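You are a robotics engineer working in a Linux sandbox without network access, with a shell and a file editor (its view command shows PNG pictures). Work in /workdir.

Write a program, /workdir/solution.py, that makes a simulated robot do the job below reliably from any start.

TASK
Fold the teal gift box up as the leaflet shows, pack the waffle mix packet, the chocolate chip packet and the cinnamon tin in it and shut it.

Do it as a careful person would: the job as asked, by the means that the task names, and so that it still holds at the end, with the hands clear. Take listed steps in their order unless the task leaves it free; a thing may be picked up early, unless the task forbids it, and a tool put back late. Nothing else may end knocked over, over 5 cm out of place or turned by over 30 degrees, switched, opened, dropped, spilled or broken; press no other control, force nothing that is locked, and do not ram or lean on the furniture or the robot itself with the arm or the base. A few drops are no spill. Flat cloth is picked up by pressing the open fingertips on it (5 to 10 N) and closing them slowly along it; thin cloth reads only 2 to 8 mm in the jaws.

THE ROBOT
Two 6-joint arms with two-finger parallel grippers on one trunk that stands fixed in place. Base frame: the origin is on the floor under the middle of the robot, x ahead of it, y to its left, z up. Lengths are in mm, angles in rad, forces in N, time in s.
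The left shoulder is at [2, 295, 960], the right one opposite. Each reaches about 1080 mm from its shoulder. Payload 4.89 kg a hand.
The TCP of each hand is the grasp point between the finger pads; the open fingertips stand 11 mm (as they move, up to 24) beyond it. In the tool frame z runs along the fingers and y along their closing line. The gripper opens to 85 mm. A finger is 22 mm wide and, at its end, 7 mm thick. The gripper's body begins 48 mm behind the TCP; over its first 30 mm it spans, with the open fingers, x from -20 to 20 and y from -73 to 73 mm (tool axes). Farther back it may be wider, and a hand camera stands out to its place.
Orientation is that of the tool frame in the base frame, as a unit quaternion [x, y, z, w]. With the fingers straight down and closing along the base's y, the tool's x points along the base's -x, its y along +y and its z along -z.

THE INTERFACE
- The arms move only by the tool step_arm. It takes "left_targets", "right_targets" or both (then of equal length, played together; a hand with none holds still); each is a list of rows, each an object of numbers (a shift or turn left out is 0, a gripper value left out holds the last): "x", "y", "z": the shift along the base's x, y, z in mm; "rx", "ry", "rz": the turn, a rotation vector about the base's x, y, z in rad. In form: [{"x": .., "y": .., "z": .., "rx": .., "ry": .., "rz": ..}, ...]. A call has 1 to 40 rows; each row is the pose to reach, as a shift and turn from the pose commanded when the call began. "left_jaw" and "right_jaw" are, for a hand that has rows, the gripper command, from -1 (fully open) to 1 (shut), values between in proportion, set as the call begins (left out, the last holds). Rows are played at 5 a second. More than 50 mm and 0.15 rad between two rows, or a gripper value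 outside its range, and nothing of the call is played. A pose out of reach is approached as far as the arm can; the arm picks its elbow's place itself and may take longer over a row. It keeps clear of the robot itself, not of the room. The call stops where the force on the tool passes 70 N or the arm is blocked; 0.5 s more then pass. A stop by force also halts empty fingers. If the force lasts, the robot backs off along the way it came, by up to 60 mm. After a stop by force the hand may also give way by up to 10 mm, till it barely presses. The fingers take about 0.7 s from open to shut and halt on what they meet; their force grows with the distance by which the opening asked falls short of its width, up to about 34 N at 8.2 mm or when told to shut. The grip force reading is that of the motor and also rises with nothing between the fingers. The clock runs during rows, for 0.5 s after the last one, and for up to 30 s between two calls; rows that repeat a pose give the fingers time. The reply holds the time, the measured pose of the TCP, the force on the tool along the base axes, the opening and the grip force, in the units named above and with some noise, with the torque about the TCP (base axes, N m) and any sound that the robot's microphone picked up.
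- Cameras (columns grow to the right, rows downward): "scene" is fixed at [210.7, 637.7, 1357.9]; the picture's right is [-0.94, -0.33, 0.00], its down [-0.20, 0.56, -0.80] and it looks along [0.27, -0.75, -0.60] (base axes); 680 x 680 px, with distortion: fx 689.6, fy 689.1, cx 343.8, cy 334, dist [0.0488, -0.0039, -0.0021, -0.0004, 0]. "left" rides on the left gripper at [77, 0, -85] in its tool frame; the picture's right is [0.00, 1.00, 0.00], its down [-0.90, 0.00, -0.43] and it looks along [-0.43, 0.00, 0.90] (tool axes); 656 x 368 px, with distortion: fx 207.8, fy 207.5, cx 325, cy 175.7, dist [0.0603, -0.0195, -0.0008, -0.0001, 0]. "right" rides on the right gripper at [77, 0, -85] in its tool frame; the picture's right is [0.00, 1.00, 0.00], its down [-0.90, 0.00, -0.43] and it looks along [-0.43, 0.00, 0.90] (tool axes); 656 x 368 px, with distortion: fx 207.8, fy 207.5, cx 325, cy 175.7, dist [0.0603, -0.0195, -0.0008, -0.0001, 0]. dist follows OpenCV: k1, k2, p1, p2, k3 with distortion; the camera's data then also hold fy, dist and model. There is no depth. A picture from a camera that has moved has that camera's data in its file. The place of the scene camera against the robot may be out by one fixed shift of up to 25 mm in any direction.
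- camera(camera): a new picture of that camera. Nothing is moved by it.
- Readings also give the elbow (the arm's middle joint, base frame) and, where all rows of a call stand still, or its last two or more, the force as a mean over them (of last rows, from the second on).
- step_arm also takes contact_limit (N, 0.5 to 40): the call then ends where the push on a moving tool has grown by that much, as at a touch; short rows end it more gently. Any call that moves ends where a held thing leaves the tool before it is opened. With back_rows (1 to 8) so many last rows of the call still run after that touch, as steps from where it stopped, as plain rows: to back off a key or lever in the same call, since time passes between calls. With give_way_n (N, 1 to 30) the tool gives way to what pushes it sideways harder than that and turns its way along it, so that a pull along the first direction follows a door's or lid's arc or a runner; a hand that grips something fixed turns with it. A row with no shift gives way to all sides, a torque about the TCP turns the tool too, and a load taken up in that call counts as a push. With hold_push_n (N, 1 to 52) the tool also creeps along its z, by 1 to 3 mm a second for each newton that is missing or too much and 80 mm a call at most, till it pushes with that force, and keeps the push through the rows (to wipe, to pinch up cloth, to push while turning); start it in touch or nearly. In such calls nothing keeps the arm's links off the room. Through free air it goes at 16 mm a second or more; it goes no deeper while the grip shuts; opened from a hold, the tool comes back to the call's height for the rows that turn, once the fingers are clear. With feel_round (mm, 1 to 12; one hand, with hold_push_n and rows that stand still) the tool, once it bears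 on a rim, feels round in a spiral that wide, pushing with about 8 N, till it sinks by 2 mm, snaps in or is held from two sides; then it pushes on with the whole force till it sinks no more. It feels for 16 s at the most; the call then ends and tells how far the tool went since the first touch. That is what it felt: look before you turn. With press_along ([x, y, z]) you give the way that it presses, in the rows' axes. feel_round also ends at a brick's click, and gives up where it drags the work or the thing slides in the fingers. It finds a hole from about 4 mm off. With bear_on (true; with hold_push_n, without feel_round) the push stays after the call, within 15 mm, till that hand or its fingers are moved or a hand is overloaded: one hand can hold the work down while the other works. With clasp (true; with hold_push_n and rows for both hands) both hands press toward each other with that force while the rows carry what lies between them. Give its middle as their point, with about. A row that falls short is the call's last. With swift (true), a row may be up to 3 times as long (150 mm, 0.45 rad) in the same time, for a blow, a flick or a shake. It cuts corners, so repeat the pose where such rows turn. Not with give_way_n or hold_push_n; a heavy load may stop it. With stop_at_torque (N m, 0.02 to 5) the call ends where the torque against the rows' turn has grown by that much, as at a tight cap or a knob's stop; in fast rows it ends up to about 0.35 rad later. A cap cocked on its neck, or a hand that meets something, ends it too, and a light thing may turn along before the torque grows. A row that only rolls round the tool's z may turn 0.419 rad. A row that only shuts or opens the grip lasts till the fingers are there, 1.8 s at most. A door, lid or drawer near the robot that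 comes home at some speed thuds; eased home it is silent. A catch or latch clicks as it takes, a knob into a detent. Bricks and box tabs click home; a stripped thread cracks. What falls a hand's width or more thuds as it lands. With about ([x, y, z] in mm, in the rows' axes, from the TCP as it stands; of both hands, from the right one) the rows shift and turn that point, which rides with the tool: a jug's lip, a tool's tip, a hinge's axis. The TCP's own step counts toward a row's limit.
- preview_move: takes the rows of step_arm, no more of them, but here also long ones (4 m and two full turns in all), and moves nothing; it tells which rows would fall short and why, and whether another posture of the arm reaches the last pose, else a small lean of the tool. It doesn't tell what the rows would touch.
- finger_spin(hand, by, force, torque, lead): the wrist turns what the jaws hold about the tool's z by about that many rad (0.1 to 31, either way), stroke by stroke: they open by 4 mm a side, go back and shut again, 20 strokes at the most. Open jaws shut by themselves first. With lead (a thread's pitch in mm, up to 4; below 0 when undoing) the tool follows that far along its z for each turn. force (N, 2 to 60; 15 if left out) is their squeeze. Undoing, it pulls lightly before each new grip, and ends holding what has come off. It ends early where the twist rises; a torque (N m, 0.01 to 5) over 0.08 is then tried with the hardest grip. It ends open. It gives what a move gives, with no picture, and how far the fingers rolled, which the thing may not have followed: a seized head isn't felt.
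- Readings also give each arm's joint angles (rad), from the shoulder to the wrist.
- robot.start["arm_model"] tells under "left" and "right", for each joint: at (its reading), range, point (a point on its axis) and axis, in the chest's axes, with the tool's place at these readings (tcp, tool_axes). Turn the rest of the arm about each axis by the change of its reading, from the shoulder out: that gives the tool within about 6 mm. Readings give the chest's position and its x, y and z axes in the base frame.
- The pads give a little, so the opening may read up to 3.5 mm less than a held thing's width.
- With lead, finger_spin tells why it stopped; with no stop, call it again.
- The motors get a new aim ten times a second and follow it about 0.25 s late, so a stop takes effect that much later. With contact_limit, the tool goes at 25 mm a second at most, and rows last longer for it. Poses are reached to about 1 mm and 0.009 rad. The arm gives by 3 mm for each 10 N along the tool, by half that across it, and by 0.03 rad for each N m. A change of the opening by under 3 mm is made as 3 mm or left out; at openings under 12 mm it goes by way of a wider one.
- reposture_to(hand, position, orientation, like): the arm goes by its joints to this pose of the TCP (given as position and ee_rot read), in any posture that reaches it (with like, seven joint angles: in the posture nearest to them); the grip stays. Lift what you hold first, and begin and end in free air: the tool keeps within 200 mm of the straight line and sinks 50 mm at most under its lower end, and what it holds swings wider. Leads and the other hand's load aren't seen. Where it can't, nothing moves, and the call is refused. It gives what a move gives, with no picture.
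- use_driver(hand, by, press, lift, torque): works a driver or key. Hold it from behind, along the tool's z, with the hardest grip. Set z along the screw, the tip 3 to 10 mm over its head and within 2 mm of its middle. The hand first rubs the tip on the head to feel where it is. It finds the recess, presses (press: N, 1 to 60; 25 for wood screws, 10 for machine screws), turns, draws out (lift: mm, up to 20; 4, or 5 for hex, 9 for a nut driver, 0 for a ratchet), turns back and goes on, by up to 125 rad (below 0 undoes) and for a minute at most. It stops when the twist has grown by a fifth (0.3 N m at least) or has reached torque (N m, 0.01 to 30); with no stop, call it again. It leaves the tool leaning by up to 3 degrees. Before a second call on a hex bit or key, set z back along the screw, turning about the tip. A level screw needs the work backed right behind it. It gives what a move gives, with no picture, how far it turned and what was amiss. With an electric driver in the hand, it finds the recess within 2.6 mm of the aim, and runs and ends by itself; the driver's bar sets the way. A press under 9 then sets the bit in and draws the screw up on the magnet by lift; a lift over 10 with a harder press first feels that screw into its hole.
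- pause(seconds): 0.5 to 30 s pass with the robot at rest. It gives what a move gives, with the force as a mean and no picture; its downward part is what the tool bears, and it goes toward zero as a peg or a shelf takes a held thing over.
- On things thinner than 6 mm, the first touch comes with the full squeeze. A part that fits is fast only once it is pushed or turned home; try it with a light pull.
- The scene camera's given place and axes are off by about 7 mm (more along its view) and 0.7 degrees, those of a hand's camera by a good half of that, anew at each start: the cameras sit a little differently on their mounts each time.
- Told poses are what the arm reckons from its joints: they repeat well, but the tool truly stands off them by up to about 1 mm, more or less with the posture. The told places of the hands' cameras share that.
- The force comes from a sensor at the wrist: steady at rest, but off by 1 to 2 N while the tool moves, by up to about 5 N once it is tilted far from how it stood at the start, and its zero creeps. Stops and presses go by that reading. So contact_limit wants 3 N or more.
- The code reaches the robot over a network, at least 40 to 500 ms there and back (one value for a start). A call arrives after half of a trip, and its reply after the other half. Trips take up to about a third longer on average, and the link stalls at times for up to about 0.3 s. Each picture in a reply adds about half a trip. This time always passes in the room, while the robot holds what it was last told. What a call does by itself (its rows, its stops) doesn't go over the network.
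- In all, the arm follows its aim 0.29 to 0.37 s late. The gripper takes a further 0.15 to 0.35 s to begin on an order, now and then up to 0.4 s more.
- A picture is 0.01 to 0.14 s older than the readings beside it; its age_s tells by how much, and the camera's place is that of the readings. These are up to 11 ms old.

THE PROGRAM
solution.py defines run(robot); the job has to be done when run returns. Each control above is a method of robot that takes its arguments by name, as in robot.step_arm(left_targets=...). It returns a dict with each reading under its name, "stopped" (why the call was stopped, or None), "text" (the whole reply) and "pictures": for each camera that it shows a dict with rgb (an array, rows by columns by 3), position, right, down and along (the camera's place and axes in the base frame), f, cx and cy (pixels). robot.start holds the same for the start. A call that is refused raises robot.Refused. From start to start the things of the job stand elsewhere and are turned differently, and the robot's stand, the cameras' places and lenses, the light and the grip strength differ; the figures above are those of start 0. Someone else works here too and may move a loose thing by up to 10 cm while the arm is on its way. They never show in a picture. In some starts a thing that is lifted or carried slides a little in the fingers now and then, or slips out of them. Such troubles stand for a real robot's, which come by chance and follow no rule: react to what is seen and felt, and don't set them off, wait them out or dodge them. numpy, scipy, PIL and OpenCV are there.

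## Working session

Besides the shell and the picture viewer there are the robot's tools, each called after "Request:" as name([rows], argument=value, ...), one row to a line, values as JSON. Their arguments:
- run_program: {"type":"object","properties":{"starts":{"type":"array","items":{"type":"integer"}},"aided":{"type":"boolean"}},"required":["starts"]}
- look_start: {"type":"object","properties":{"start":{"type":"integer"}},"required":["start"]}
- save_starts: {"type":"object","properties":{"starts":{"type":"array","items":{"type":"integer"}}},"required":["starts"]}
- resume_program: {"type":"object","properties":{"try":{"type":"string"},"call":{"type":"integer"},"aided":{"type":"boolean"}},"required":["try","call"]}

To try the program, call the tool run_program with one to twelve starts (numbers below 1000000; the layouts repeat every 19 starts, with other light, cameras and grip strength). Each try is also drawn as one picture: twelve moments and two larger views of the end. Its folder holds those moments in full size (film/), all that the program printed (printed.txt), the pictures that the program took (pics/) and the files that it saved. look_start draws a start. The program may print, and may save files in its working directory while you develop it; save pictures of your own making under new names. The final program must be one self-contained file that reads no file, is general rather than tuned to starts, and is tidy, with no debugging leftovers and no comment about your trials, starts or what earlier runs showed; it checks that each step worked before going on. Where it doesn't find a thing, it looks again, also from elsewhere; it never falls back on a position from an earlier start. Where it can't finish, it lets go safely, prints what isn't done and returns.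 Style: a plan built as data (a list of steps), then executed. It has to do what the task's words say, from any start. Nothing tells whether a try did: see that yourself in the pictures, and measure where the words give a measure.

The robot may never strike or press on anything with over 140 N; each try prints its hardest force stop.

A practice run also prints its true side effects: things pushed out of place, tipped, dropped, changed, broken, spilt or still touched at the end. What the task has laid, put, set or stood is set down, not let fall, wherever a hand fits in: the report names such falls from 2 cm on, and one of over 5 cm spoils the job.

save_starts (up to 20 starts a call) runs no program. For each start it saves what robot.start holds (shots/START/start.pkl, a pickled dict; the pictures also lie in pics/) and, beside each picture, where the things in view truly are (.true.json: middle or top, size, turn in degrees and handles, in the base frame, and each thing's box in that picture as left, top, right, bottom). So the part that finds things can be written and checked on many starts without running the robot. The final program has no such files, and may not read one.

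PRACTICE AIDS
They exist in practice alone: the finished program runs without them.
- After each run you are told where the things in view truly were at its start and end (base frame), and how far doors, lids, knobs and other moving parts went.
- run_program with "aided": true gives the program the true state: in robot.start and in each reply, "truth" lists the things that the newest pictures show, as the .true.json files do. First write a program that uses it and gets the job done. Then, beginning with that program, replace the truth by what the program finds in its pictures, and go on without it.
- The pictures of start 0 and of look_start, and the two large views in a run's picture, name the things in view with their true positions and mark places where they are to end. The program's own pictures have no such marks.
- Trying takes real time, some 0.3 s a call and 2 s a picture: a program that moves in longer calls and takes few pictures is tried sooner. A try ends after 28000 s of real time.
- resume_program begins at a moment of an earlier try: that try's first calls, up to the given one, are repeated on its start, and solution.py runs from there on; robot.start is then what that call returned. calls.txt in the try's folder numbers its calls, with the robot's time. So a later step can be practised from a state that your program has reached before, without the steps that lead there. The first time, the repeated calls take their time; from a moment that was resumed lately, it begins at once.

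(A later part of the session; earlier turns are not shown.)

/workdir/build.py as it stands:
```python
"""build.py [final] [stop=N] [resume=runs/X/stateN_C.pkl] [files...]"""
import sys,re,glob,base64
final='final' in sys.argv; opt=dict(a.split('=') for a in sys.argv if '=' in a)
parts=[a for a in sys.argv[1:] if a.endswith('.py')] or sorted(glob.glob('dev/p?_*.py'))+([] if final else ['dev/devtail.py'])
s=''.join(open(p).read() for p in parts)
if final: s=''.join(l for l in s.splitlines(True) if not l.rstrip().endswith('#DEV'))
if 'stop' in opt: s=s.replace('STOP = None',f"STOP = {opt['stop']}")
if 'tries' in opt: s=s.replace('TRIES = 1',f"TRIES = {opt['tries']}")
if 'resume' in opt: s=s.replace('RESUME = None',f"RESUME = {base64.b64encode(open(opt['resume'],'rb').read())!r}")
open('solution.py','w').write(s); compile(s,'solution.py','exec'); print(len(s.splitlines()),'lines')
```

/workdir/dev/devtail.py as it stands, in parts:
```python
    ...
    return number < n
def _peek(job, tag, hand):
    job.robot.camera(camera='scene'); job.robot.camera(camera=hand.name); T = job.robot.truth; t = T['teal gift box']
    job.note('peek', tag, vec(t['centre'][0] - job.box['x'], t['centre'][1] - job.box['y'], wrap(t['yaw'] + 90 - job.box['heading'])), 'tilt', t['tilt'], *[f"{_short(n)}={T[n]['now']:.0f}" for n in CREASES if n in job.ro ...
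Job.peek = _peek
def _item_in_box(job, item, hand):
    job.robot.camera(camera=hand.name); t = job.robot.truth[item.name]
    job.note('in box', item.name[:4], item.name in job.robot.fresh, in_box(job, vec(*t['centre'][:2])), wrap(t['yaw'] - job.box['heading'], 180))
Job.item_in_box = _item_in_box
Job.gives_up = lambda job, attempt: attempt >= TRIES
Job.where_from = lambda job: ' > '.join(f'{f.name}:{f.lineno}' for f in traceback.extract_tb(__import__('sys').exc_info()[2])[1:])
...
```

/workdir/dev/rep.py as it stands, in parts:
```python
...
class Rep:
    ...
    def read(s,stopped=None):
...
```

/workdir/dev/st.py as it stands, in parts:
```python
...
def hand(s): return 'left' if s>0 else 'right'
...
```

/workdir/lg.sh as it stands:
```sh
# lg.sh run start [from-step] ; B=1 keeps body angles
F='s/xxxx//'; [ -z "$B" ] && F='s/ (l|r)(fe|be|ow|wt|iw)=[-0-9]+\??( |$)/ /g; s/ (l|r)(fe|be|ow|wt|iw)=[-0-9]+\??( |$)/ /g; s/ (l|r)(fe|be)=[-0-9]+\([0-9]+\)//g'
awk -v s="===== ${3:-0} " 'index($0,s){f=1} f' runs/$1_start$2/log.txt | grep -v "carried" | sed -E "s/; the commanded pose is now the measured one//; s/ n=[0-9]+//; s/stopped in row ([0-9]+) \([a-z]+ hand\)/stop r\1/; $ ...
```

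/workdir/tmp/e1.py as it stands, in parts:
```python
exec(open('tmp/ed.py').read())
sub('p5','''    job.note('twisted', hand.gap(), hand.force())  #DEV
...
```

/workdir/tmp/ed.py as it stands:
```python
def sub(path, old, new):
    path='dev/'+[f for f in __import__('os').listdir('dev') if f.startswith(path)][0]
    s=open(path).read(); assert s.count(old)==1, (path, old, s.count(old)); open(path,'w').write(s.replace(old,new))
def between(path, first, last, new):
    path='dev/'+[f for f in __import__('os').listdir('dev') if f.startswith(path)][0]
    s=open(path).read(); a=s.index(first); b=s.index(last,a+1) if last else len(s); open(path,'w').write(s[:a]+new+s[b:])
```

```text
truly, at the end (base frame, mm): teal gift box middle [475.0, 1.0, 741.0], turned -90.0 degrees; waffle mix packet middle [479.0, 26.0, 751.0], turned 0.0 degrees; teal gift box inside top [479.0, 1.0, 742.0], turned -90.0 degrees; chocolate chip packet middle [562.0, -211.0, 748.0], turned -178.0 degrees; cinnamon tin middle [688.0, -133.0, 748.0], turned -125.0 degrees; teal gift box front wall middle [419.0, 1.0, 770.0], turned to 89.2 degrees (shut 90.0, open 0.0); teal gift box back wall middle [532.0, 1.0, 770.0], turned to 89.2 degrees (shut 90.0, open 0.0); teal gift box right inner wall middle [475.0, -85.0, 771.0], turned to 93.6 degrees (shut 90.0, open 0.0); teal gift box right outer wall middle [475.0, -90.0, 770.0], turned to 89.5 degrees (shut 90.0, open 0.0); teal gift box right wall top middle [475.0, -88.0, 799.0], turned to 85.6 degrees (shut 90.0, open 0.0); teal gift box right back ear middle [507.0, -88.0, 769.0], turned to 89.5 degrees (shut 90.0, open 0.0); teal gift box left inner wall middle [475.0, 87.0, 771.0], turned to 91.8 degrees (shut 90.0, open 0.0); teal gift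 box lid middle [536.0, 1.0, 854.0], turned to -3.5 degrees (shut 90.0, open 0.0); teal gift box left outer wall middle [475.0, 92.0, 770.0], turned to 89.6 degrees (shut 90.0, open 0.0); teal gift box left wall top middle [475.0, 89.0, 799.0], turned to 88.6 degrees (shut 90.0, open 0.0); teal gift box right lid wing middle [536.0, -104.0, 855.0], turned to -0.1 degrees (shut 90.0, open 0.0)
truly, parts that move: teal gift box left lid wing turns from 90 (shut) to 0 (open) degrees: 0 at the start, -0.2 to 1.1 on the way, -0.2 at the end; teal gift box lid turns from 90 (shut) to 0 (open) degrees: -0 at the start, -34.7 to 51 on the way, -3.5 at the end; teal gift box tuck flap turns from 90 (shut) to 0 (open) degrees: -0 at the start, -7.5 to 3.6 on the way, -0.2 at the end; teal gift box left back ear turns from 90 (shut) to 0 (open) degrees: 0 at the start, -18.1 to 163 on the way, 89.5 at the end; teal gift box right wall top turns from 90 (shut) to 0 (open) degrees: 0 at the start, 0 to 88.2 on the way, 85.6 at the end; teal gift box right inner wall turns from 90 (shut) to 0 (open) degrees: 0 at the start, 0 to 114 on the way, 93.6 at the end; teal gift box right outer wall turns from 90 (shut) to 0 (open) degrees: -0 at the start, -0 to 90.4 on the way, 89.5 at the end; teal gift box right front ear turns from 90 (shut) to 0 (open) degrees: -0 at the start, -16 to 163.8 on the way, 89.5 at the end
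clear the work space: the right hand lost what it held
Traceback (most recent call last):
  File "solution.py", line 2135, in run
    try: _run(_Robot(robot))
         ~~~~^^^^^^^^^^^^^^^
  File "solution.py", line 2036, in run
    step.action(job, *step.arguments)
    ~~~~~~~~~~~^^^^^^^^^^^^^^^^^^^^^^
  File "solution.py", line 1815, in pack
    push_aside(hand, item, v, goal)
    ~~~~~~~~~~^^^^^^^^^^^^^^^^^^^^^
  File "solution.py", line 1773, in push_aside
    hand.job.item_in_box(item, hand)  #DEV
    ~~~~~~~~~~~~~~~~~~~~^^^^^^^^^^^^
  File "solution.py", line 2125, in _item_in_box
    job.robot.camera(camera=hand.name); t = job.robot.truth[item.name]
                                            ~~~~~~~~~~~~~~~^^^^^^^^^^^
KeyError: 'waffle mix packet'

start 1003: the program crashed; ended at 622 s after 327 calls; force stops 0; side effects: gift lid is still touched; picture: runs/066_start1003/film.png
truly, at the start (base frame, mm): teal gift box middle [506.0, -7.0, 741.0], turned -115.0 degrees; waffle mix packet middle [618.0, 141.0, 751.0], turned 175.0 degrees; teal gift box inside top [509.0, -8.0, 742.0], turned -115.0 degrees; chocolate chip packet middle [626.0, -274.0, 748.0], turned 129.0 degrees; cinnamon tin middle [703.0, -237.0, 748.0], turned -9.0 degrees; tomato slice middle [630.0, 290.0, 752.0], turned -87.0 degrees; tomato slice middle [630.0, 373.0, 752.0], turned -98.0 degrees; sausage patty middle [548.0, 291.0, 753.0], turned -87.0 degrees; teal gift box left inner wall middle [583.0, 158.0, 741.0], turned to 0.0 degrees (shut 90.0, open 0.0); sausage patty middle [548.0, 374.0, 753.0], turned -98.0 degrees; teal gift box left wall top middle [570.0, 130.0, 741.0], turned to 0.0 degrees (shut 90.0, open 0.0); filling platter middle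 [506.0, 332.0, 743.0], turned -90.0 degrees; teal gift box left outer wall middle [557.0, 102.0, 741.0], turned to -0.0 degrees (shut 90.0, open 0.0); teal gift box left back ear middle [629.0, 60.0, 741.0], turned to 0.0 degrees (shut 90.0, open 0.0); cheese square middle [464.0, 290.0, 751.0], turned -87.0 degrees; cheese square middle [464.0, 373.0, 751.0], turned -98.0 degrees
truly, at the end (base frame, mm): teal gift box middle [483.0, -9.0, 741.0], turned -92.0 degrees; waffle mix packet middle [487.0, 17.0, 751.0], turned 178.0 degrees; teal gift box inside top [487.0, -9.0, 742.0], turned -92.0 degrees; chocolate chip packet middle [626.0, -274.0, 748.0], turned 129.0 degrees; cinnamon tin middle [703.0, -237.0, 748.0], turned -9.0 degrees; teal gift box front wall middle [427.0, -7.0, 770.0], turned to 89.6 degrees (shut 90.0, open 0.0); teal gift box back wall middle [539.0, -11.0, 770.0], turned to 89.3 degrees (shut 90.0, open 0.0); teal gift box right inner wall middle [480.0, -95.0, 771.0], turned to 89.5 degrees (shut 90.0, open 0.0); teal gift box right outer wall middle [480.0, -100.0, 770.0], turned to 89.5 degrees (shut 90.0, open 0.0); teal gift box right wall top middle [480.0, -98.0, 799.0], turned to 89.7 degrees (shut 90.0, open 0.0); teal gift box right front ear middle [448.0, -96.0, 769.0], turned to 89.5 degrees (shut 90.0, open 0.0); teal gift box left inner wall middle [486.0, 77.0, 771.0], turned to 92.5 degrees (shut 90.0, open 0.0); teal gift box lid middle [543.0, -11.0, 854.0], turned to -2.8 degrees (shut 90.0, open 0.0); teal gift box left outer wall middle [486.0, 82.0, 770.0], turned to 89.6 degrees (shut 90.0, open 0.0); teal gift box left wall top middle [486.0, 80.0, 799.0], turned to 87.9 degrees (shut 90.0, open 0.0); teal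 gift box right lid wing middle [539.0, -115.0, 855.0], turned to -0.4 degrees (shut 90.0, open 0.0)
truly, parts that move: teal gift box left inner wall turns from 90 (shut) to 0 (open) degrees: 0 at the start, 0 to 101.9 on the way, 92.5 at the end; teal gift box left wall top turns from 90 (shut) to 0 (open) degrees: 0 at the start, -0.3 to 103.8 on the way, 87.9 at the end; teal gift box left outer wall turns from 90 (shut) to 0 (open) degrees: -0 at the start, -7.6 to 90.5 on the way, 89.6 at the end; teal gift box left back ear turns from 90 (shut) to 0 (open) degrees: 0 at the start, -25.9 to 160.4 on the way, 89.5 at the end; teal gift box front wall turns from 90 (shut) to 0 (open) degrees: -0 at the start, -0 to 146.3 on the way, 89.6 at the end; teal gift box right outer wall turns from 90 (shut) to 0 (open) degrees: -0 at the start, -0 to 90.5 on the way, 89.5 at the end; teal gift box back wall turns from 90 (shut) to 0 (open) degrees: 0 at the start, 0 to 91.8 on the way, 89.3 at the end; teal gift box right front ear turns from 90 (shut) to 0 (open) degrees: -0 at the start, -16.9 to 164.5 on the way, 89.5 at the end
pack the waffle mix packet: the waffle mix packet is not in the fingers
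Traceback (most recent call last):
  File "solution.py", line 2135, in run
    try: _run(_Robot(robot))
         ~~~~^^^^^^^^^^^^^^^
  File "solution.py", line 2036, in run
    step.action(job, *step.arguments)
    ~~~~~~~~~~~^^^^^^^^^^^^^^^^^^^^^^
  File "solution.py", line 1815, in pack
    push_aside(hand, item, v, goal)
    ~~~~~~~~~~^^^^^^^^^^^^^^^^^^^^^
  File "solution.py", line 1773, in push_aside
    hand.job.item_in_box(item, hand)  #DEV
    ~~~~~~~~~~~~~~~~~~~~^^^^^^^^^^^^
  File "solution.py", line 2125, in _item_in_box
    job.robot.camera(camera=hand.name); t = job.robot.truth[item.name]
                                            ~~~~~~~~~~~~~~~^^^^^^^^^^^
KeyError: 'waffle mix packet'

start 1004: the program crashed; ended at 674 s after 304 calls; force stops 0; side effects: gift lid is still touched; picture: runs/066_start1004/film.png
truly, at the start (base frame, mm): teal gift box middle [546.0, -121.0, 741.0], turned 14.0 degrees; waffle mix packet middle [723.0, 136.0, 749.0], turned -90.0 degrees; teal gift box inside top [545.0, -117.0, 742.0], turned 14.0 degrees; chocolate chip packet middle [613.0, -313.0, 748.0], turned -74.0 degrees; cinnamon tin middle [684.0, -276.0, 748.0], turned -31.0 degrees; teal gift box right lid wing middle [605.0, 70.0, 741.0], turned to 0.0 degrees (shut 90.0, open 0.0); teal gift box right back ear middle [635.0, -12.0, 741.0], turned to 0.0 degrees (shut 90.0, open 0.0); teal gift box lid middle [504.0, 43.0, 741.0], turned to -0.0 degrees (shut 90.0, open 0.0); teal gift box back wall middle [525.0, -38.0, 741.0], turned to -0.0 degrees (shut 90.0, open 0.0); teal gift box right outer wall middle [662.0, -91.0, 741.0], turned to -0.0 degrees (shut 90.0, open 0.0); teal gift box right wall top middle [693.0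, -83.0, 741.0], turned to 0.0 degrees (shut 90.0, open 0.0); teal gift box right inner wall middle [723.0, -75.0, 741.0], turned to 0.0 degrees (shut 90.0, open 0.0); teal gift box tuck flap middle [484.0, 121.0, 741.0], turned to -0.0 degrees (shut 90.0, open 0.0); gift box leaflet middle [880.0, -72.0, 873.0], turned -90.0 degrees; tomato slice middle [630.0, 291.0, 752.0], turned -87.0 degrees; teal gift box right front ear middle [676.0, -173.0, 741.0], turned to -0.0 degrees (shut 90.0, open 0.0)
truly, at the end (base frame, mm): teal gift box middle [471.0, -8.0, 741.0], turned -91.0 degrees; waffle mix packet middle [475.0, 18.0, 751.0], turned -1.0 degrees; teal gift box inside top [475.0, -8.0, 742.0], turned -91.0 degrees; cinnamon tin middle [684.0, -276.0, 748.0], turned -31.0 degrees; teal gift box front wall middle [414.0, -6.0, 770.0], turned to 89.2 degrees (shut 90.0, open 0.0); teal gift box back wall middle [527.0, -9.0, 770.0], turned to 89.0 degrees (shut 90.0, open 0.0); teal gift box right inner wall middle [469.0, -93.0, 771.0], turned to 93.7 degrees (shut 90.0, open 0.0); teal gift box right outer wall middle [469.0, -99.0, 770.0], turned to 89.5 degrees (shut 90.0, open 0.0); teal gift box right wall top middle [469.0, -96.0, 799.0], turned to 85.6 degrees (shut 90.0, open 0.0); teal gift box right front ear middle [437.0, -95.0, 769.0], turned to 89.5 degrees (shut 90.0, open 0.0); teal gift box left inner wall middle [473.0, 79.0, 771.0], turned to 92.6 degrees (shut 90.0, open 0.0); teal gift box lid middle [532.0, -9.0, 854.0], turned to -3.7 degrees (shut 90.0, open 0.0); teal gift box left wall top middle [473.0, 81.0, 799.0], turned to 87.8 degrees (shut 90.0, open 0.0); teal gift box right lid wing middle [530.0, -113.0, 855.0], turned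 to 0.0 degrees (shut 90.0, open 0.0); teal gift box left lid wing middle [535.0, 95.0, 855.0], turned to -0.6 degrees (shut 90.0, open 0.0); teal gift box tuck flap middle [539.0, -9.0, 934.0], turned to -0.3 degrees (shut 90.0, open 0.0)
truly, parts that move: teal gift box right lid wing turns from 90 (shut) to 0 (open) degrees: 0 at the start, 0 to 0 on the way, 0 at the end; teal gift box right back ear turns from 90 (shut) to 0 (open) degrees: 0 at the start, -4.7 to 163.3 on the way, 89.5 at the end; teal gift box lid turns from 90 (shut) to 0 (open) degrees: -0 at the start, -30.9 to 50.5 on the way, -3.7 at the end; teal gift box back wall turns from 90 (shut) to 0 (open) degrees: -0 at the start, -0 to 91.8 on the way, 89 at the end; teal gift box right outer wall turns from 90 (shut) to 0 (open) degrees: -0 at the start, -0 to 90.4 on the way, 89.5 at the end; teal gift box right wall top turns from 90 (shut) to 0 (open) degrees: 0 at the start, 0 to 88 on the way, 85.6 at the end; teal gift box right inner wall turns from 90 (shut) to 0 (open) degrees: 0 at the start, 0 to 110.7 on the way, 93.7 at the end; teal gift box tuck flap turns from 90 (shut) to 0 (open) degrees: -0 at the start, -7.3 to 3.6 on the way, -0.3 at the end
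Traceback (most recent call last):
  File "solution.py", line 2135, in run
    try: _run(_Robot(robot))
         ~~~~^^^^^^^^^^^^^^^
  File "solution.py", line 2036, in run
    step.action(job, *step.arguments)
    ~~~~~~~~~~~^^^^^^^^^^^^^^^^^^^^^^
  File "solution.py", line 1815, in pack
    push_aside(hand, item, v, goal)
    ~~~~~~~~~~^^^^^^^^^^^^^^^^^^^^^
  File "solution.py", line 1773, in push_aside
    hand.job.item_in_box(item, hand)  #DEV
    ~~~~~~~~~~~~~~~~~~~~^^^^^^^^^^^^
  File "solution.py", line 2125, in _item_in_box
    job.robot.camera(camera=hand.name); t = job.robot.truth[item.name]
                                            ~~~~~~~~~~~~~~~^^^^^^^^^^^
KeyError: 'waffle mix packet'

start 1005: the program crashed; ended at 595 s after 321 calls; force stops 0; side effects: gift lid is still touched; picture: runs/066_start1005/film.png
truly, at the start (base frame, mm): teal gift box middle [446.0, -55.0, 741.0], turned -123.0 degrees; waffle mix packet middle [524.0, 231.0, 749.0], turned 74.0 degrees; teal gift box inside top [449.0, -57.0, 742.0], turned -123.0 degrees; chocolate chip packet middle [607.0, -222.0, 750.0], turned 114.0 degrees; cinnamon tin middle [508.0, -290.0, 748.0], turned 100.0 degrees; tomato slice middle [580.0, 340.0, 752.0], turned -87.0 degrees; teal gift box left inner wall middle [546.0, 97.0, 741.0], turned to -0.0 degrees (shut 90.0, open 0.0); sausage patty middle [498.0, 341.0, 753.0], turned -87.0 degrees; teal gift box left wall top middle [529.0, 71.0, 741.0], turned to -0.0 degrees (shut 90.0, open 0.0); tomato slice middle [580.0, 423.0, 752.0], turned -98.0 degrees; teal gift box left outer wall middle [512.0, 45.0, 741.0], turned to -0.0 degrees (shut 90.0, open 0.0); teal gift box left back ear middle [578.0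, -7.0, 741.0], turned to 0.0 degrees (shut 90.0, open 0.0); teal gift box left front ear middle [439.0, 85.0, 741.0], turned to -0.0 degrees (shut 90.0, open 0.0); sausage patty middle [498.0, 424.0, 753.0], turned -98.0 degrees; gift box leaflet middle [804.0, -65.0, 873.0], turned -88.0 degrees; teal gift box right lid wing middle [531.0, -236.0, 741.0], turned to 0.0 degrees (shut 90.0, open 0.0)
truly, at the end (base frame, mm): teal gift box middle [484.0, -2.0, 741.0], turned -90.0 degrees; waffle mix packet middle [485.0, 25.0, 751.0], turned -180.0 degrees; teal gift box inside top [488.0, -2.0, 742.0], turned -90.0 degrees; chocolate chip packet middle [704.0, 211.0, 748.0], turned -180.0 degrees; cinnamon tin middle [508.0, -290.0, 748.0], turned 100.0 degrees; teal gift box back wall middle [541.0, -2.0, 770.0], turned to 89.1 degrees (shut 90.0, open 0.0); teal gift box front wall middle [428.0, -2.0, 770.0], turned to 89.1 degrees (shut 90.0, open 0.0); teal gift box right inner wall middle [484.0, -88.0, 771.0], turned to 93.6 degrees (shut 90.0, open 0.0); teal gift box right outer wall middle [484.0, -93.0, 770.0], turned to 89.5 degrees (shut 90.0, open 0.0); teal gift box right wall top middle [484.0, -91.0, 799.0], turned to 85.6 degrees (shut 90.0, open 0.0); teal gift box right front ear middle [452.0, -90.0, 769.0], turned to 89.5 degrees (shut 90.0, open 0.0); teal gift box left inner wall middle [485.0, 84.0, 771.0], turned to 92.2 degrees (shut 90.0, open 0.0); teal gift box lid middle [547.0, -2.0, 854.0], turned to -4.0 degrees (shut 90.0, open 0.0); teal gift box left outer wall middle [485.0, 89.0, 770.0], turned to 89.6 degrees (shut 90.0, open 0.0); teal gift box left wall top middle [485.0, 87.0, 799.0], turned to 88.2 degrees (shut 90.0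, open 0.0); teal gift box right lid wing middle [546.0, -107.0, 855.0], turned to 0.0 degrees (shut 90.0, open 0.0)
truly, parts that move: teal gift box left inner wall turns from 90 (shut) to 0 (open) degrees: -0 at the start, -0 to 105.7 on the way, 92.2 at the end; teal gift box left wall top turns from 90 (shut) to 0 (open) degrees: -0 at the start, -0.3 to 103.8 on the way, 88.2 at the end; teal gift box left outer wall turns from 90 (shut) to 0 (open) degrees: -0 at the start, -8.1 to 90.5 on the way, 89.6 at the end; teal gift box left back ear turns from 90 (shut) to 0 (open) degrees: 0 at the start, -21.9 to 159.9 on the way, 89.5 at the end; teal gift box left front ear turns from 90 (shut) to 0 (open) degrees: -0 at the start, -15.5 to 162.1 on the way, 89.5 at the end; teal gift box right lid wing turns from 90 (shut) to 0 (open) degrees: 0 at the start, 0 to 0 on the way, 0 at the end; teal gift box back wall turns from 90 (shut) to 0 (open) degrees: -0 at the start, -0 to 111 on the way, 89.1 at the end; teal gift box front wall turns from 90 (shut) to 0 (open) degrees: 0 at the start, 0 to 146.2 on the way, 89.1 at the end
Traceback (most recent call last):
  File "solution.py", line 2135, in run
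    try: _run(_Robot(robot))
         ~~~~^^^^^^^^^^^^^^^
  File "solution.py", line 2036, in run
    step.action(job, *step.arguments)
    ~~~~~~~~~~~^^^^^^^^^^^^^^^^^^^^^^
  File "solution.py", line 1815, in pack
    push_aside(hand, item, v, goal)
    ~~~~~~~~~~^^^^^^^^^^^^^^^^^^^^^
  File "solution.py", line 1773, in push_aside
    hand.job.item_in_box(item, hand)  #DEV
    ~~~~~~~~~~~~~~~~~~~~^^^^^^^^^^^^
  File "solution.py", line 2125, in _item_in_box
    job.robot.camera(camera=hand.name); t = job.robot.truth[item.name]
                                            ~~~~~~~~~~~~~~~^^^^^^^^^^^
KeyError: 'waffle mix packet'

start 1006: the program crashed; ended at 621 s after 332 calls; force stops 0; side effects: gift lid is still touched; picture: runs/066_start1006/film.png
truly, at the start (base frame, mm): teal gift box middle [509.0, -94.0, 741.0], turned -128.0 degrees; waffle mix packet middle [658.0, 280.0, 749.0], turned -154.0 degrees; teal gift box inside top [512.0, -96.0, 742.0], turned -128.0 degrees; chocolate chip packet middle [710.0, -125.0, 750.0], turned -103.0 degrees; cinnamon tin middle [616.0, -247.0, 750.0], turned 129.0 degrees; teal gift box right lid wing middle [578.0, -281.0, 741.0], turned to 0.0 degrees (shut 90.0, open 0.0); teal gift box right back ear middle [504.0, -234.0, 741.0], turned to 0.0 degrees (shut 90.0, open 0.0); teal gift box right inner wall middle [396.0, -236.0, 741.0], turned to -0.0 degrees (shut 90.0, open 0.0); teal gift box right wall top middle [415.0, -212.0, 741.0], turned to -0.0 degrees (shut 90.0, open 0.0); teal gift box lid middle [641.0, -199.0, 741.0], turned to -0.0 degrees (shut 90.0, open 0.0); teal gift box right outer wall middle [434.0, -188.0, 741.0], turned to -0.0 degrees (shut 90.0, open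 0.0); teal gift box tuck flap middle [704.0, -249.0, 741.0], turned to 0.0 degrees (shut 90.0, open 0.0); teal gift box back wall middle [576.0, -147.0, 741.0], turned to -0.0 degrees (shut 90.0, open 0.0); teal gift box left inner wall middle [622.0, 49.0, 741.0], turned to 0.0 degrees (shut 90.0, open 0.0); teal gift box right front ear middle [373.0, -131.0, 741.0], turned to -0.0 degrees (shut 90.0, open 0.0); gift box leaflet middle [872.0, 44.0, 873.0], turned -93.0 degrees
truly, at the end (base frame, mm): teal gift box middle [487.0, -3.0, 741.0], turned -92.0 degrees; waffle mix packet middle [489.0, 23.0, 751.0], turned 177.0 degrees; teal gift box inside top [491.0, -3.0, 742.0], turned -92.0 degrees; chocolate chip packet middle [730.0, 140.0, 748.0], turned 0.0 degrees; cinnamon tin middle [672.0, 200.0, 748.0], turned 68.0 degrees; teal gift box front wall middle [431.0, -1.0, 770.0], turned to 90.3 degrees (shut 90.0, open 0.0); teal gift box back wall middle [543.0, -5.0, 770.0], turned to 89.2 degrees (shut 90.0, open 0.0); teal gift box right inner wall middle [484.0, -89.0, 771.0], turned to 93.2 degrees (shut 90.0, open 0.0); teal gift box right outer wall middle [483.0, -94.0, 770.0], turned to 89.5 degrees (shut 90.0, open 0.0); teal gift box right wall top middle [483.0, -92.0, 799.0], turned to 86.1 degrees (shut 90.0, open 0.0); teal gift box right back ear middle [515.0, -93.0, 769.0], turned to 89.5 degrees (shut 90.0, open 0.0); teal gift box left inner wall middle [490.0, 83.0, 771.0], turned to 92.0 degrees (shut 90.0, open 0.0); teal gift box lid middle [548.0, -5.0, 854.0], turned to -3.6 degrees (shut 90.0, open 0.0); teal gift box left outer wall middle [490.0, 88.0, 770.0], turned to 89.6 degrees (shut 90.0, open 0.0); teal gift box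 left wall top middle [490.0, 86.0, 799.0], turned to 88.4 degrees (shut 90.0, open 0.0); teal gift box left front ear middle [459.0, 87.0, 768.0], turned to 89.5 degrees (shut 90.0, open 0.0)
truly, parts that move: teal gift box right lid wing turns from 90 (shut) to 0 (open) degrees: 0 at the start, -1.1 to 0 on the way, -1.1 at the end; teal gift box right back ear turns from 90 (shut) to 0 (open) degrees: 0 at the start, -9.2 to 165.5 on the way, 89.5 at the end; teal gift box right inner wall turns from 90 (shut) to 0 (open) degrees: -0 at the start, -0 to 112.4 on the way, 93.2 at the end; teal gift box right wall top turns from 90 (shut) to 0 (open) degrees: -0 at the start, -0 to 88.6 on the way, 86.1 at the end; teal gift box lid turns from 90 (shut) to 0 (open) degrees: -0 at the start, -40.5 to 49.5 on the way, -3.6 at the end; teal gift box right outer wall turns from 90 (shut) to 0 (open) degrees: -0 at the start, -0 to 90.4 on the way, 89.5 at the end; teal gift box tuck flap turns from 90 (shut) to 0 (open) degrees: 0 at the start, -5.2 to 3.9 on the way, -0.1 at the end; teal gift box back wall turns from 90 (shut) to 0 (open) degrees: -0 at the start, -0 to 114.3 on the way, 89.2 at the end
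Traceback (most recent call last):
  File "solution.py", line 2135, in run
    try: _run(_Robot(robot))
         ~~~~^^^^^^^^^^^^^^^
  File "solution.py", line 2036, in run
    step.action(job, *step.arguments)
    ~~~~~~~~~~~^^^^^^^^^^^^^^^^^^^^^^
  File "solution.py", line 1815, in pack
    push_aside(hand, item, v, goal)
    ~~~~~~~~~~^^^^^^^^^^^^^^^^^^^^^
  File "solution.py", line 1773, in push_aside
    hand.job.item_in_box(item, hand)  #DEV
    ~~~~~~~~~~~~~~~~~~~~^^^^^^^^^^^^
  File "solution.py", line 2125, in _item_in_box
    job.robot.camera(camera=hand.name); t = job.robot.truth[item.name]
                                            ~~~~~~~~~~~~~~~^^^^^^^^^^^
KeyError: 'waffle mix packet'

start 1007: the program crashed; ended at 619 s after 308 calls; force stops 0; side effects: gift lid is still touched; picture: runs/066_start1007/film.png
truly, at the start (base frame, mm): teal gift box middle [412.0, -146.0, 741.0], turned -75.0 degrees; waffle mix packet middle [510.0, 244.0, 749.0], turned -50.0 degrees; teal gift box inside top [416.0, -145.0, 742.0], turned -75.0 degrees; chocolate chip packet middle [576.0, -267.0, 750.0], turned -40.0 degrees; cinnamon tin middle [707.0, -268.0, 748.0], turned 135.0 degrees; teal gift box left lid wing middle [549.0, 0.0, 741.0], turned to 0.0 degrees (shut 90.0, open 0.0); gift box leaflet middle [799.0, 3.0, 873.0], turned -89.0 degrees; teal gift box left back ear middle [463.0, -15.0, 741.0], turned to 0.0 degrees (shut 90.0, open 0.0); teal gift box tuck flap middle [653.0, -80.0, 741.0], turned to -0.0 degrees (shut 90.0, open 0.0); teal gift box lid middle [575.0, -101.0, 741.0], turned to 0.0 degrees (shut 90.0, open 0.0); teal gift box back wall middle [494.0, -124.0, 741.0], turned to -0.0 degrees (shut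 90.0, open 0.0); teal gift box left inner wall middle [364.0, 29.0, 741.0], turned to 0.0 degrees (shut 90.0, open 0.0); teal gift box left wall top middle [372.0, 0.0, 741.0], turned to 0.0 degrees (shut 90.0, open 0.0); teal gift box left outer wall middle [381.0, -31.0, 741.0], turned to -0.0 degrees (shut 90.0, open 0.0); tomato slice middle [580.0, 340.0, 752.0], turned -87.0 degrees; sausage patty middle [498.0, 341.0, 753.0], turned -87.0 degrees
truly, at the end (base frame, mm): teal gift box middle [476.0, 2.0, 741.0], turned -88.0 degrees; waffle mix packet middle [477.0, 26.0, 751.0], turned 2.0 degrees; teal gift box inside top [480.0, 2.0, 742.0], turned -88.0 degrees; chocolate chip packet middle [613.0, -276.0, 748.0], turned 0.0 degrees; cinnamon tin middle [707.0, -268.0, 748.0], turned 135.0 degrees; teal gift box front wall middle [420.0, 0.0, 770.0], turned to 89.2 degrees (shut 90.0, open 0.0); teal gift box back wall middle [533.0, 3.0, 770.0], turned to 89.1 degrees (shut 90.0, open 0.0); teal gift box right inner wall middle [478.0, -84.0, 771.0], turned to 93.9 degrees (shut 90.0, open 0.0); teal gift box right outer wall middle [479.0, -89.0, 770.0], turned to 89.5 degrees (shut 90.0, open 0.0); teal gift box right wall top middle [479.0, -87.0, 799.0], turned to 85.3 degrees (shut 90.0, open 0.0); teal gift box right back ear middle [510.0, -86.0, 769.0], turned to 89.5 degrees (shut 90.0, open 0.0); teal gift box lid middle [537.0, 3.0, 854.0], turned to -3.5 degrees (shut 90.0, open 0.0); teal gift box left inner wall middle [474.0, 88.0, 771.0], turned to 92.5 degrees (shut 90.0, open 0.0); teal gift box left outer wall middle [474.0, 93.0, 770.0], turned to 89.6 degrees (shut 90.0, open 0.0); teal gift box left wall top middle [474.0, 90.0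, 799.0], turned to 87.9 degrees (shut 90.0, open 0.0); teal gift box right lid wing middle [540.0, -101.0, 855.0], turned to 0.0 degrees (shut 90.0, open 0.0)
truly, parts that move: teal gift box left lid wing turns from 90 (shut) to 0 (open) degrees: 0 at the start, -0.9 to 0.9 on the way, -0.9 at the end; teal gift box left back ear turns from 90 (shut) to 0 (open) degrees: 0 at the start, -17.7 to 162.7 on the way, 89.5 at the end; teal gift box tuck flap turns from 90 (shut) to 0 (open) degrees: -0 at the start, -7.6 to 3.9 on the way, -0.3 at the end; teal gift box lid turns from 90 (shut) to 0 (open) degrees: 0 at the start, -30.8 to 49.4 on the way, -3.5 at the end; teal gift box back wall turns from 90 (shut) to 0 (open) degrees: -0 at the start, -0 to 91.6 on the way, 89.1 at the end; teal gift box left inner wall turns from 90 (shut) to 0 (open) degrees: 0 at the start, 0 to 97.5 on the way, 92.5 at the end; teal gift box left wall top turns from 90 (shut) to 0 (open) degrees: 0 at the start, -0.3 to 103.9 on the way, 87.9 at the end; teal gift box left outer wall turns from 90 (shut) to 0 (open) degrees: -0 at the start, -5.7 to 90.5 on the way, 89.6 at the end
Traceback (most recent call last):
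  File "solution.py", line 2135, in run
    try: _run(_Robot(robot))
         ~~~~^^^^^^^^^^^^^^^
  File "solution.py", line 2036, in run
    step.action(job, *step.arguments)
    ~~~~~~~~~~~^^^^^^^^^^^^^^^^^^^^^^
  File "solution.py", line 1815, in pack
    push_aside(hand, item, v, goal)
    ~~~~~~~~~~^^^^^^^^^^^^^^^^^^^^^
  File "solution.py", line 1773, in push_aside
    hand.job.item_in_box(item, hand)  #DEV
    ~~~~~~~~~~~~~~~~~~~~^^^^^^^^^^^^
  File "solution.py", line 2125, in _item_in_box
    job.robot.camera(camera=hand.name); t = job.robot.truth[item.name]
                                            ~~~~~~~~~~~~~~~^^^^^^^^^^^
KeyError: 'waffle mix packet'

start 1008: the program crashed; ended at 701 s after 359 calls; force stops 0; side effects: gift lid is still touched; picture: runs/066_start1008/film.png
truly, at the start (base frame, mm): teal gift box middle [461.0, -181.0, 741.0], turned -68.0 degrees; waffle mix packet middle [547.0, 191.0, 749.0], turned -27.0 degrees; teal gift box inside top [464.0, -180.0, 742.0], turned -68.0 degrees; chocolate chip packet middle [724.0, -202.0, 748.0], turned -91.0 degrees; cinnamon tin middle [635.0, -240.0, 750.0], turned -151.0 degrees; teal gift box right inner wall middle [530.0, -350.0, 741.0], turned to 0.0 degrees (shut 90.0, open 0.0); teal gift box right wall top middle [518.0, -321.0, 741.0], turned to 0.0 degrees (shut 90.0, open 0.0); teal gift box right outer wall middle [506.0, -292.0, 741.0], turned to 0.0 degrees (shut 90.0, open 0.0); sausage patty middle [547.0, 291.0, 753.0], turned -87.0 degrees; teal gift box right back ear middle [581.0, -254.0, 741.0], turned to 0.0 degrees (shut 90.0, open 0.0); teal gift box right front ear middle [426.0, -317.0, 741.0], turned to -0.0 degrees (shut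 90.0, open 0.0); cheese square middle [464.0, 291.0, 751.0], turned -87.0 degrees; tomato slice middle [630.0, 291.0, 752.0], turned -87.0 degrees; teal gift box left lid wing middle [579.0, -20.0, 741.0], turned to 0.0 degrees (shut 90.0, open 0.0); filling platter middle [506.0, 332.0, 743.0], turned -90.0 degrees; teal gift box left back ear middle [495.0, -45.0, 741.0], turned to 0.0 degrees (shut 90.0, open 0.0)
truly, at the end (base frame, mm): teal gift box middle [478.0, -7.0, 741.0], turned -90.0 degrees; waffle mix packet middle [482.0, 18.0, 751.0], turned 0.0 degrees; teal gift box inside top [482.0, -7.0, 742.0], turned -90.0 degrees; chocolate chip packet middle [736.0, -269.0, 748.0], turned -90.0 degrees; cinnamon tin middle [660.0, -314.0, 748.0], turned -90.0 degrees; teal gift box front wall middle [422.0, -7.0, 770.0], turned to 89.2 degrees (shut 90.0, open 0.0); teal gift box back wall middle [535.0, -8.0, 770.0], turned to 89.1 degrees (shut 90.0, open 0.0); teal gift box right inner wall middle [478.0, -93.0, 771.0], turned to 94.4 degrees (shut 90.0, open 0.0); teal gift box right outer wall middle [478.0, -98.0, 770.0], turned to 89.5 degrees (shut 90.0, open 0.0); teal gift box right wall top middle [478.0, -96.0, 799.0], turned to 84.8 degrees (shut 90.0, open 0.0); teal gift box right front ear middle [446.0, -96.0, 769.0], turned to 89.5 degrees (shut 90.0, open 0.0); teal gift box right back ear middle [510.0, -96.0, 769.0], turned to 89.5 degrees (shut 90.0, open 0.0); teal gift box left inner wall middle [479.0, 79.0, 771.0], turned to 92.1 degrees (shut 90.0, open 0.0); teal gift box lid middle [540.0, -8.0, 854.0], turned to -3.6 degrees (shut 90.0, open 0.0); teal gift box left outer wall middle [479.0, 84.0, 770.0], turned to 89.6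 degrees (shut 90.0, open 0.0); teal gift box left wall top middle [479.0, 81.0, 799.0], turned to 88.3 degrees (shut 90.0, open 0.0)
truly, parts that move: teal gift box right inner wall turns from 90 (shut) to 0 (open) degrees: 0 at the start, 0 to 114.4 on the way, 94.4 at the end; teal gift box right wall top turns from 90 (shut) to 0 (open) degrees: 0 at the start, 0 to 87.9 on the way, 84.8 at the end; teal gift box right outer wall turns from 90 (shut) to 0 (open) degrees: 0 at the start, 0 to 90.4 on the way, 89.5 at the end; teal gift box right back ear turns from 90 (shut) to 0 (open) degrees: 0 at the start, -5.7 to 164.6 on the way, 89.5 at the end; teal gift box right front ear turns from 90 (shut) to 0 (open) degrees: -0 at the start, -14.3 to 163.3 on the way, 89.5 at the end; teal gift box left lid wing turns from 90 (shut) to 0 (open) degrees: 0 at the start, 0 to 1.1 on the way, 0.1 at the end; teal gift box left back ear turns from 90 (shut) to 0 (open) degrees: 0 at the start, -18.6 to 161.7 on the way, 89.5 at the end; teal gift box front wall turns from 90 (shut) to 0 (open) degrees: -0 at the start, -0 to 145.5 on the way, 89.2 at the end
Traceback (most recent call last):
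  File "solution.py", line 2135, in run
    try: _run(_Robot(robot))
         ~~~~^^^^^^^^^^^^^^^
  File "solution.py", line 2036, in run
    step.action(job, *step.arguments)
    ~~~~~~~~~~~^^^^^^^^^^^^^^^^^^^^^^
  File "solution.py", line 1815, in pack
    push_aside(hand, item, v, goal)
    ~~~~~~~~~~^^^^^^^^^^^^^^^^^^^^^
  File "solution.py", line 1773, in push_aside
    hand.job.item_in_box(item, hand)  #DEV
    ~~~~~~~~~~~~~~~~~~~~^^^^^^^^^^^^
  File "solution.py", line 2125, in _item_in_box
    job.robot.camera(camera=hand.name); t = job.robot.truth[item.name]
                                            ~~~~~~~~~~~~~~~^^^^^^^^^^^
KeyError: 'waffle mix packet'

start 1009: the program crashed; ended at 597 s after 315 calls; force stops 0; side effects: gift lid is still touched; picture: runs/066_start1009/film.png
truly, at the start (base frame, mm): teal gift box middle [397.0, -23.0, 741.0], turned -86.0 degrees; waffle mix packet middle [560.0, 249.0, 749.0], turned -160.0 degrees; teal gift box inside top [401.0, -23.0, 742.0], turned -86.0 degrees; chocolate chip packet middle [558.0, -232.0, 748.0], turned -42.0 degrees; cinnamon tin middle [704.0, -275.0, 748.0], turned -114.0 degrees; teal gift box left lid wing middle [559.0, 93.0, 741.0], turned to 0.0 degrees (shut 90.0, open 0.0); tomato slice middle [580.0, 341.0, 752.0], turned -87.0 degrees; teal gift box left back ear middle [472.0, 95.0, 741.0], turned to 0.0 degrees (shut 90.0, open 0.0); gift box leaflet middle [801.0, 7.0, 873.0], turned -96.0 degrees; sausage patty middle [497.0, 341.0, 753.0], turned -87.0 degrees; teal gift box tuck flap middle [646.0, -6.0, 741.0], turned to -0.0 degrees (shut 90.0, open 0.0); teal gift box lid middle [565.0, -11.0, 741.0], turned to -0.0 degrees (shut 90.0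, open 0.0); teal gift box left inner wall middle [384.0, 159.0, 741.0], turned to 0.0 degrees (shut 90.0, open 0.0); teal gift box left wall top middle [386.0, 128.0, 741.0], turned to 0.0 degrees (shut 90.0, open 0.0); teal gift box back wall middle [482.0, -17.0, 741.0], turned to -0.0 degrees (shut 90.0, open 0.0); teal gift box left outer wall middle [388.0, 97.0, 741.0], turned to -0.0 degrees (shut 90.0, open 0.0)
truly, at the end (base frame, mm): teal gift box middle [480.0, 1.0, 741.0], turned -90.0 degrees; waffle mix packet middle [483.0, 27.0, 751.0], turned -179.0 degrees; teal gift box inside top [484.0, 1.0, 742.0], turned -90.0 degrees; chocolate chip packet middle [576.0, -230.0, 748.0], turned 91.0 degrees; teal gift box front wall middle [425.0, 1.0, 770.0], turned to 90.2 degrees (shut 90.0, open 0.0); teal gift box back wall middle [537.0, 1.0, 770.0], turned to 89.3 degrees (shut 90.0, open 0.0); teal gift box right inner wall middle [481.0, -85.0, 771.0], turned to 93.3 degrees (shut 90.0, open 0.0); teal gift box right outer wall middle [481.0, -90.0, 771.0], turned to 89.5 degrees (shut 90.0, open 0.0); teal gift box right wall top middle [481.0, -88.0, 800.0], turned to 85.9 degrees (shut 90.0, open 0.0); teal gift box right back ear middle [512.0, -87.0, 769.0], turned to 89.5 degrees (shut 90.0, open 0.0); teal gift box lid middle [542.0, 1.0, 854.0], turned to -4.0 degrees (shut 90.0, open 0.0); teal gift box left inner wall middle [481.0, 88.0, 771.0], turned to 91.8 degrees (shut 90.0, open 0.0); teal gift box left outer wall middle [481.0, 92.0, 771.0], turned to 89.6 degrees (shut 90.0, open 0.0); teal gift box left wall top middle [481.0, 90.0, 799.0], turned to 88.5 degrees (shut 90.0, open 0.0); teal gift box right lid wing middle [543.0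, -103.0, 855.0], turned to -0.2 degrees (shut 90.0, open 0.0); teal gift box left lid wing middle [543.0, 105.0, 855.0], turned to -1.1 degrees (shut 90.0, open 0.0)
truly, parts that move: teal gift box left lid wing turns from 90 (shut) to 0 (open) degrees: 0 at the start, -1.1 to 1.1 on the way, -1.1 at the end; teal gift box left back ear turns from 90 (shut) to 0 (open) degrees: 0 at the start, -17.8 to 161.1 on the way, 89.5 at the end; teal gift box tuck flap turns from 90 (shut) to 0 (open) degrees: -0 at the start, -7.3 to 3.7 on the way, -0.3 at the end; teal gift box lid turns from 90 (shut) to 0 (open) degrees: -0 at the start, -33.5 to 49.3 on the way, -4 at the end; teal gift box left inner wall turns from 90 (shut) to 0 (open) degrees: 0 at the start, 0 to 95.8 on the way, 91.8 at the end; teal gift box left wall top turns from 90 (shut) to 0 (open) degrees: 0 at the start, -0.3 to 103.7 on the way, 88.5 at the end; teal gift box back wall turns from 90 (shut) to 0 (open) degrees: -0 at the start, -0 to 109.5 on the way, 89.3 at the end; teal gift box left outer wall turns from 90 (shut) to 0 (open) degrees: -0 at the start, -7.8 to 90.5 on the way, 89.6 at the end
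Traceback (most recent call last):
  File "solution.py", line 2135, in run
    try: _run(_Robot(robot))
         ~~~~^^^^^^^^^^^^^^^
  File "solution.py", line 2036, in run
    step.action(job, *step.arguments)
    ~~~~~~~~~~~^^^^^^^^^^^^^^^^^^^^^^
  File "solution.py", line 1815, in pack
    push_aside(hand, item, v, goal)
    ~~~~~~~~~~^^^^^^^^^^^^^^^^^^^^^
  File "solution.py", line 1773, in push_aside
    hand.job.item_in_box(item, hand)  #DEV
    ~~~~~~~~~~~~~~~~~~~~^^^^^^^^^^^^
  File "solution.py", line 2125, in _item_in_box
    job.robot.camera(camera=hand.name); t = job.robot.truth[item.name]
                                            ~~~~~~~~~~~~~~~^^^^^^^^^^^
KeyError: 'waffle mix packet'
```

```bash
cd /workdir && python3 - <<'E'
exec(open('tmp/ed.py').read())
sub('p6',"    hand.job.item_in_box(item, hand)  #DEV\n","")
between('devtail',"def _item_in_box","Job.gives_up","")
sub('devtail',"def _peek(job, tag, hand):\n","def _peek(job, tag, hand):\n    if not job.robot.truth: return\n")
E
grep -n "truth\|T\[" dev/p?_*.py | head; for s in 1000 1001 1002 1003 1004 1005 1006 1007 1008 1009; do echo "--- $s"; grep -E "TROUBLE|flap scores|home|ears pressed|lid held" runs/066_start$s/log.txt | sed -E 's/^\[[0-9]+\] //; s/\[[^]]*\] \[[^]]*\]$//' | cut -c1-150 | tr '\n' ';'; echo; done; W=170 sh lg.sh 066 1001 1 | head -30; W=170 sh lg.sh 066 1003 12 | head -30
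```

```text
--- 1000
lid held at 90.8 [ 2.6 -0.4  4.7];flap scores -876.62085 1307.1537;ears pressed [ 0.4 88.3 48. ];home 2 ;flap scores -828.9567 1655.427;home 2 ;
--- 1001
TROUBLE a finger met the waffle mix packet clear_space:1207 > pick:1160 > require:22;lid held at 91.0 [2.8 0.2 5.3];flap scores -1093.3384 1253.4067;ears pressed [ 0.9 88.7 46.4];home 2 ;flap scores -647.77136 1471.7865;home 2 ;
--- 1002
TROUBLE the right hand lost what it held clear_space:1209 > carry:1171 > move:889 > require:22;lid held at 90.5 [2.7 1.1 5. ];flap scores -892.9087 983.78735;ears pressed [ 0.5 88.3 48. ];home 2 ;flap scores -530.50006 1362.715;home 2 ;
--- 1003
lid held at 90.8 [2.6 1.1 5.1];flap scores -906.425 1245.6118;ears pressed [ 0.7 88.1 48.8];home 2 ;flap scores -739.2489 1584.4171;home 2 ;TROUBLE the waffle mix packet is not in the fingers pack:1800 > carry:1177 > require:22;
--- 1004
lid held at 90.5 [3.  1.3 5. ];flap scores -818.45526 1216.1971;ears pressed [ 0.7 88.3 47.9];home 2 ;flap scores -744.8001 1466.3434;home 2 ;
--- 1005
lid held at 90.8 [2.2 1.4 5.2];flap scores -915.97687 1292.0176;ears pressed [ 0.1 88.2 47.7];home 2 ;flap scores -613.7927 1550.7523;home 2 ;
--- 1006
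lid held at 90.9 [2.6 2.6 4.8];flap scores -1170.8635 1396.919;ears pressed [ 0.6 88.3 48.9];home 2 ;flap scores -844.08826 1389.9768;home 2 ;
--- 1007
lid held at 90.7 [3.8 0.8 4.7];flap scores -1011.9917 1385.2827;ears pressed [ 0.1 88.3 47.8];home 2 ;flap scores -530.6583 1499.4174;home 2 ;
--- 1008
lid held at 90.6 [ 2.2 -0.8  4.6];flap scores -917.4059 1298.4098;ears pressed [ 0.7 88.5 48.4];home 2 ;flap scores -552.3526 1455.9067;home 2 ;
--- 1009
lid held at 91.1 [ 2.1 -0.2  4.7];flap scores -976.7346 960.9277;ears pressed [ 1.  88.1 47.8];home 2 ;flap scores -607.2754 1667.5803;home 2 ;
[29] ===== 1 clear the work space t 73 real 219
[35] saw waff [535.5 230.5] 58 score 0.61
[38] TROUBLE a finger met the waffle mix packet clear_space:1207 > pick:1160 > require:22
[41] watching []
[41] ===== 1 clear the work space t 107 real 243
[45] saw waff [590. 250.5] 57 score 0.91
[50] saw waff [592.5 252. ] 57 score 0.64
[54] gripped waffle mix packet left -123 43.2 15.2
[57] down [274.9 174.9 7. ] [0.2 0.4 0.6] True
[60] saw waff [558. 256.] -1 score 0.83
[67] saw choc [ 522.5 -138.5] 42 score 0.56
[71] gripped chocolate chip packet right -41 36.1 16.9
[74] down [160.3 280.1 6.9] [0.3 0.4 0.6] True
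[77] saw choc [ 587. -213.] 0 score 0.66
[78] ===== 2 lay the flat box ready t 158 real 315
[81] LOOK blank [347.3 6. 17.6] 1.00
[81] saw choc [ 575. -109.] 89 score 0.01
[81] saw waff [496. 261.5] 91 score 0.02
[81] saw cinn [ 645.5 -115.5] 0 score -0.05
[86] together 0 21 None (array([-80.2, 119.7, 0.2]), array([-0.4, -0.2, -0.1])) (array([135.1, 130.9, -0.3]), array([-0.3, 1.4, 0.7]))
[91] LOOK blank [368.7 19.2 0.7] 1.00
[91] saw choc [ 609. -117.5] 88 score 0.00
[91] saw waff [528. 252.] 0 score -1.00
[91] saw cinn [ 651. -132.] 0 score -0.06
[92] ===== 3 raise the front wall t 188 real 369
[96] LOOK left right [368.4 19.6 0.7] 1.00
[110] edge 3.5 [-112.3 30. -0.2] [ 0. -0. -0.] [-4.6 -1.4 1.9]
[111] lift 11.5 1.7 [-4.6 0.3 -1. ]
[112] lift 23.5 1.4 [-5. -1. 0.1]
[113] lift 35.5 1.6 [-5.1 0.6 0.4]
[281] ===== 12 pack the waffle mix packet t 546 real 1253
[290] saw waff [716.5 181. ] 90 score 0.54
[294] gripped waffle mix packet left -90 40.4 0.0
[295] TROUBLE the waffle mix packet is not in the fingers pack:1800 > carry:1177 > require:22
[302] LOOK left right [482.7 -8.4 -2.1] 0.93 fw=89? bw=90? lid=-5? lwt=88? row=88? 
[303] ===== 12 pack the waffle mix packet t 580 real 1284
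[306] saw waff [622.5 147.8] 90 score 0.45
[310] saw waff [621. 149.3] 89 score 0.51
[314] gripped waffle mix packet left -90 43.6 10.0
[318] LOOK right [482.6 -8. -2.1] 0.88 fw=89? bw=91? lid=-5? lwt=88? row=89? 
[322] down [-0.1 25.1 9.6] [ 0. -0.6 0.4] True
```

```bash
cd /workdir && python3 build.py final && grep -c "truth\|DEV\|pickle\|open(" solution.py; grep -n "job\.note\|job\.peek\|job\.saw\|job\.told\|job\.fitted\|job\.begins\|FAIL" solution.py; cp solution.py tmp/final_1642.py
```

```text
2011 lines
0
```

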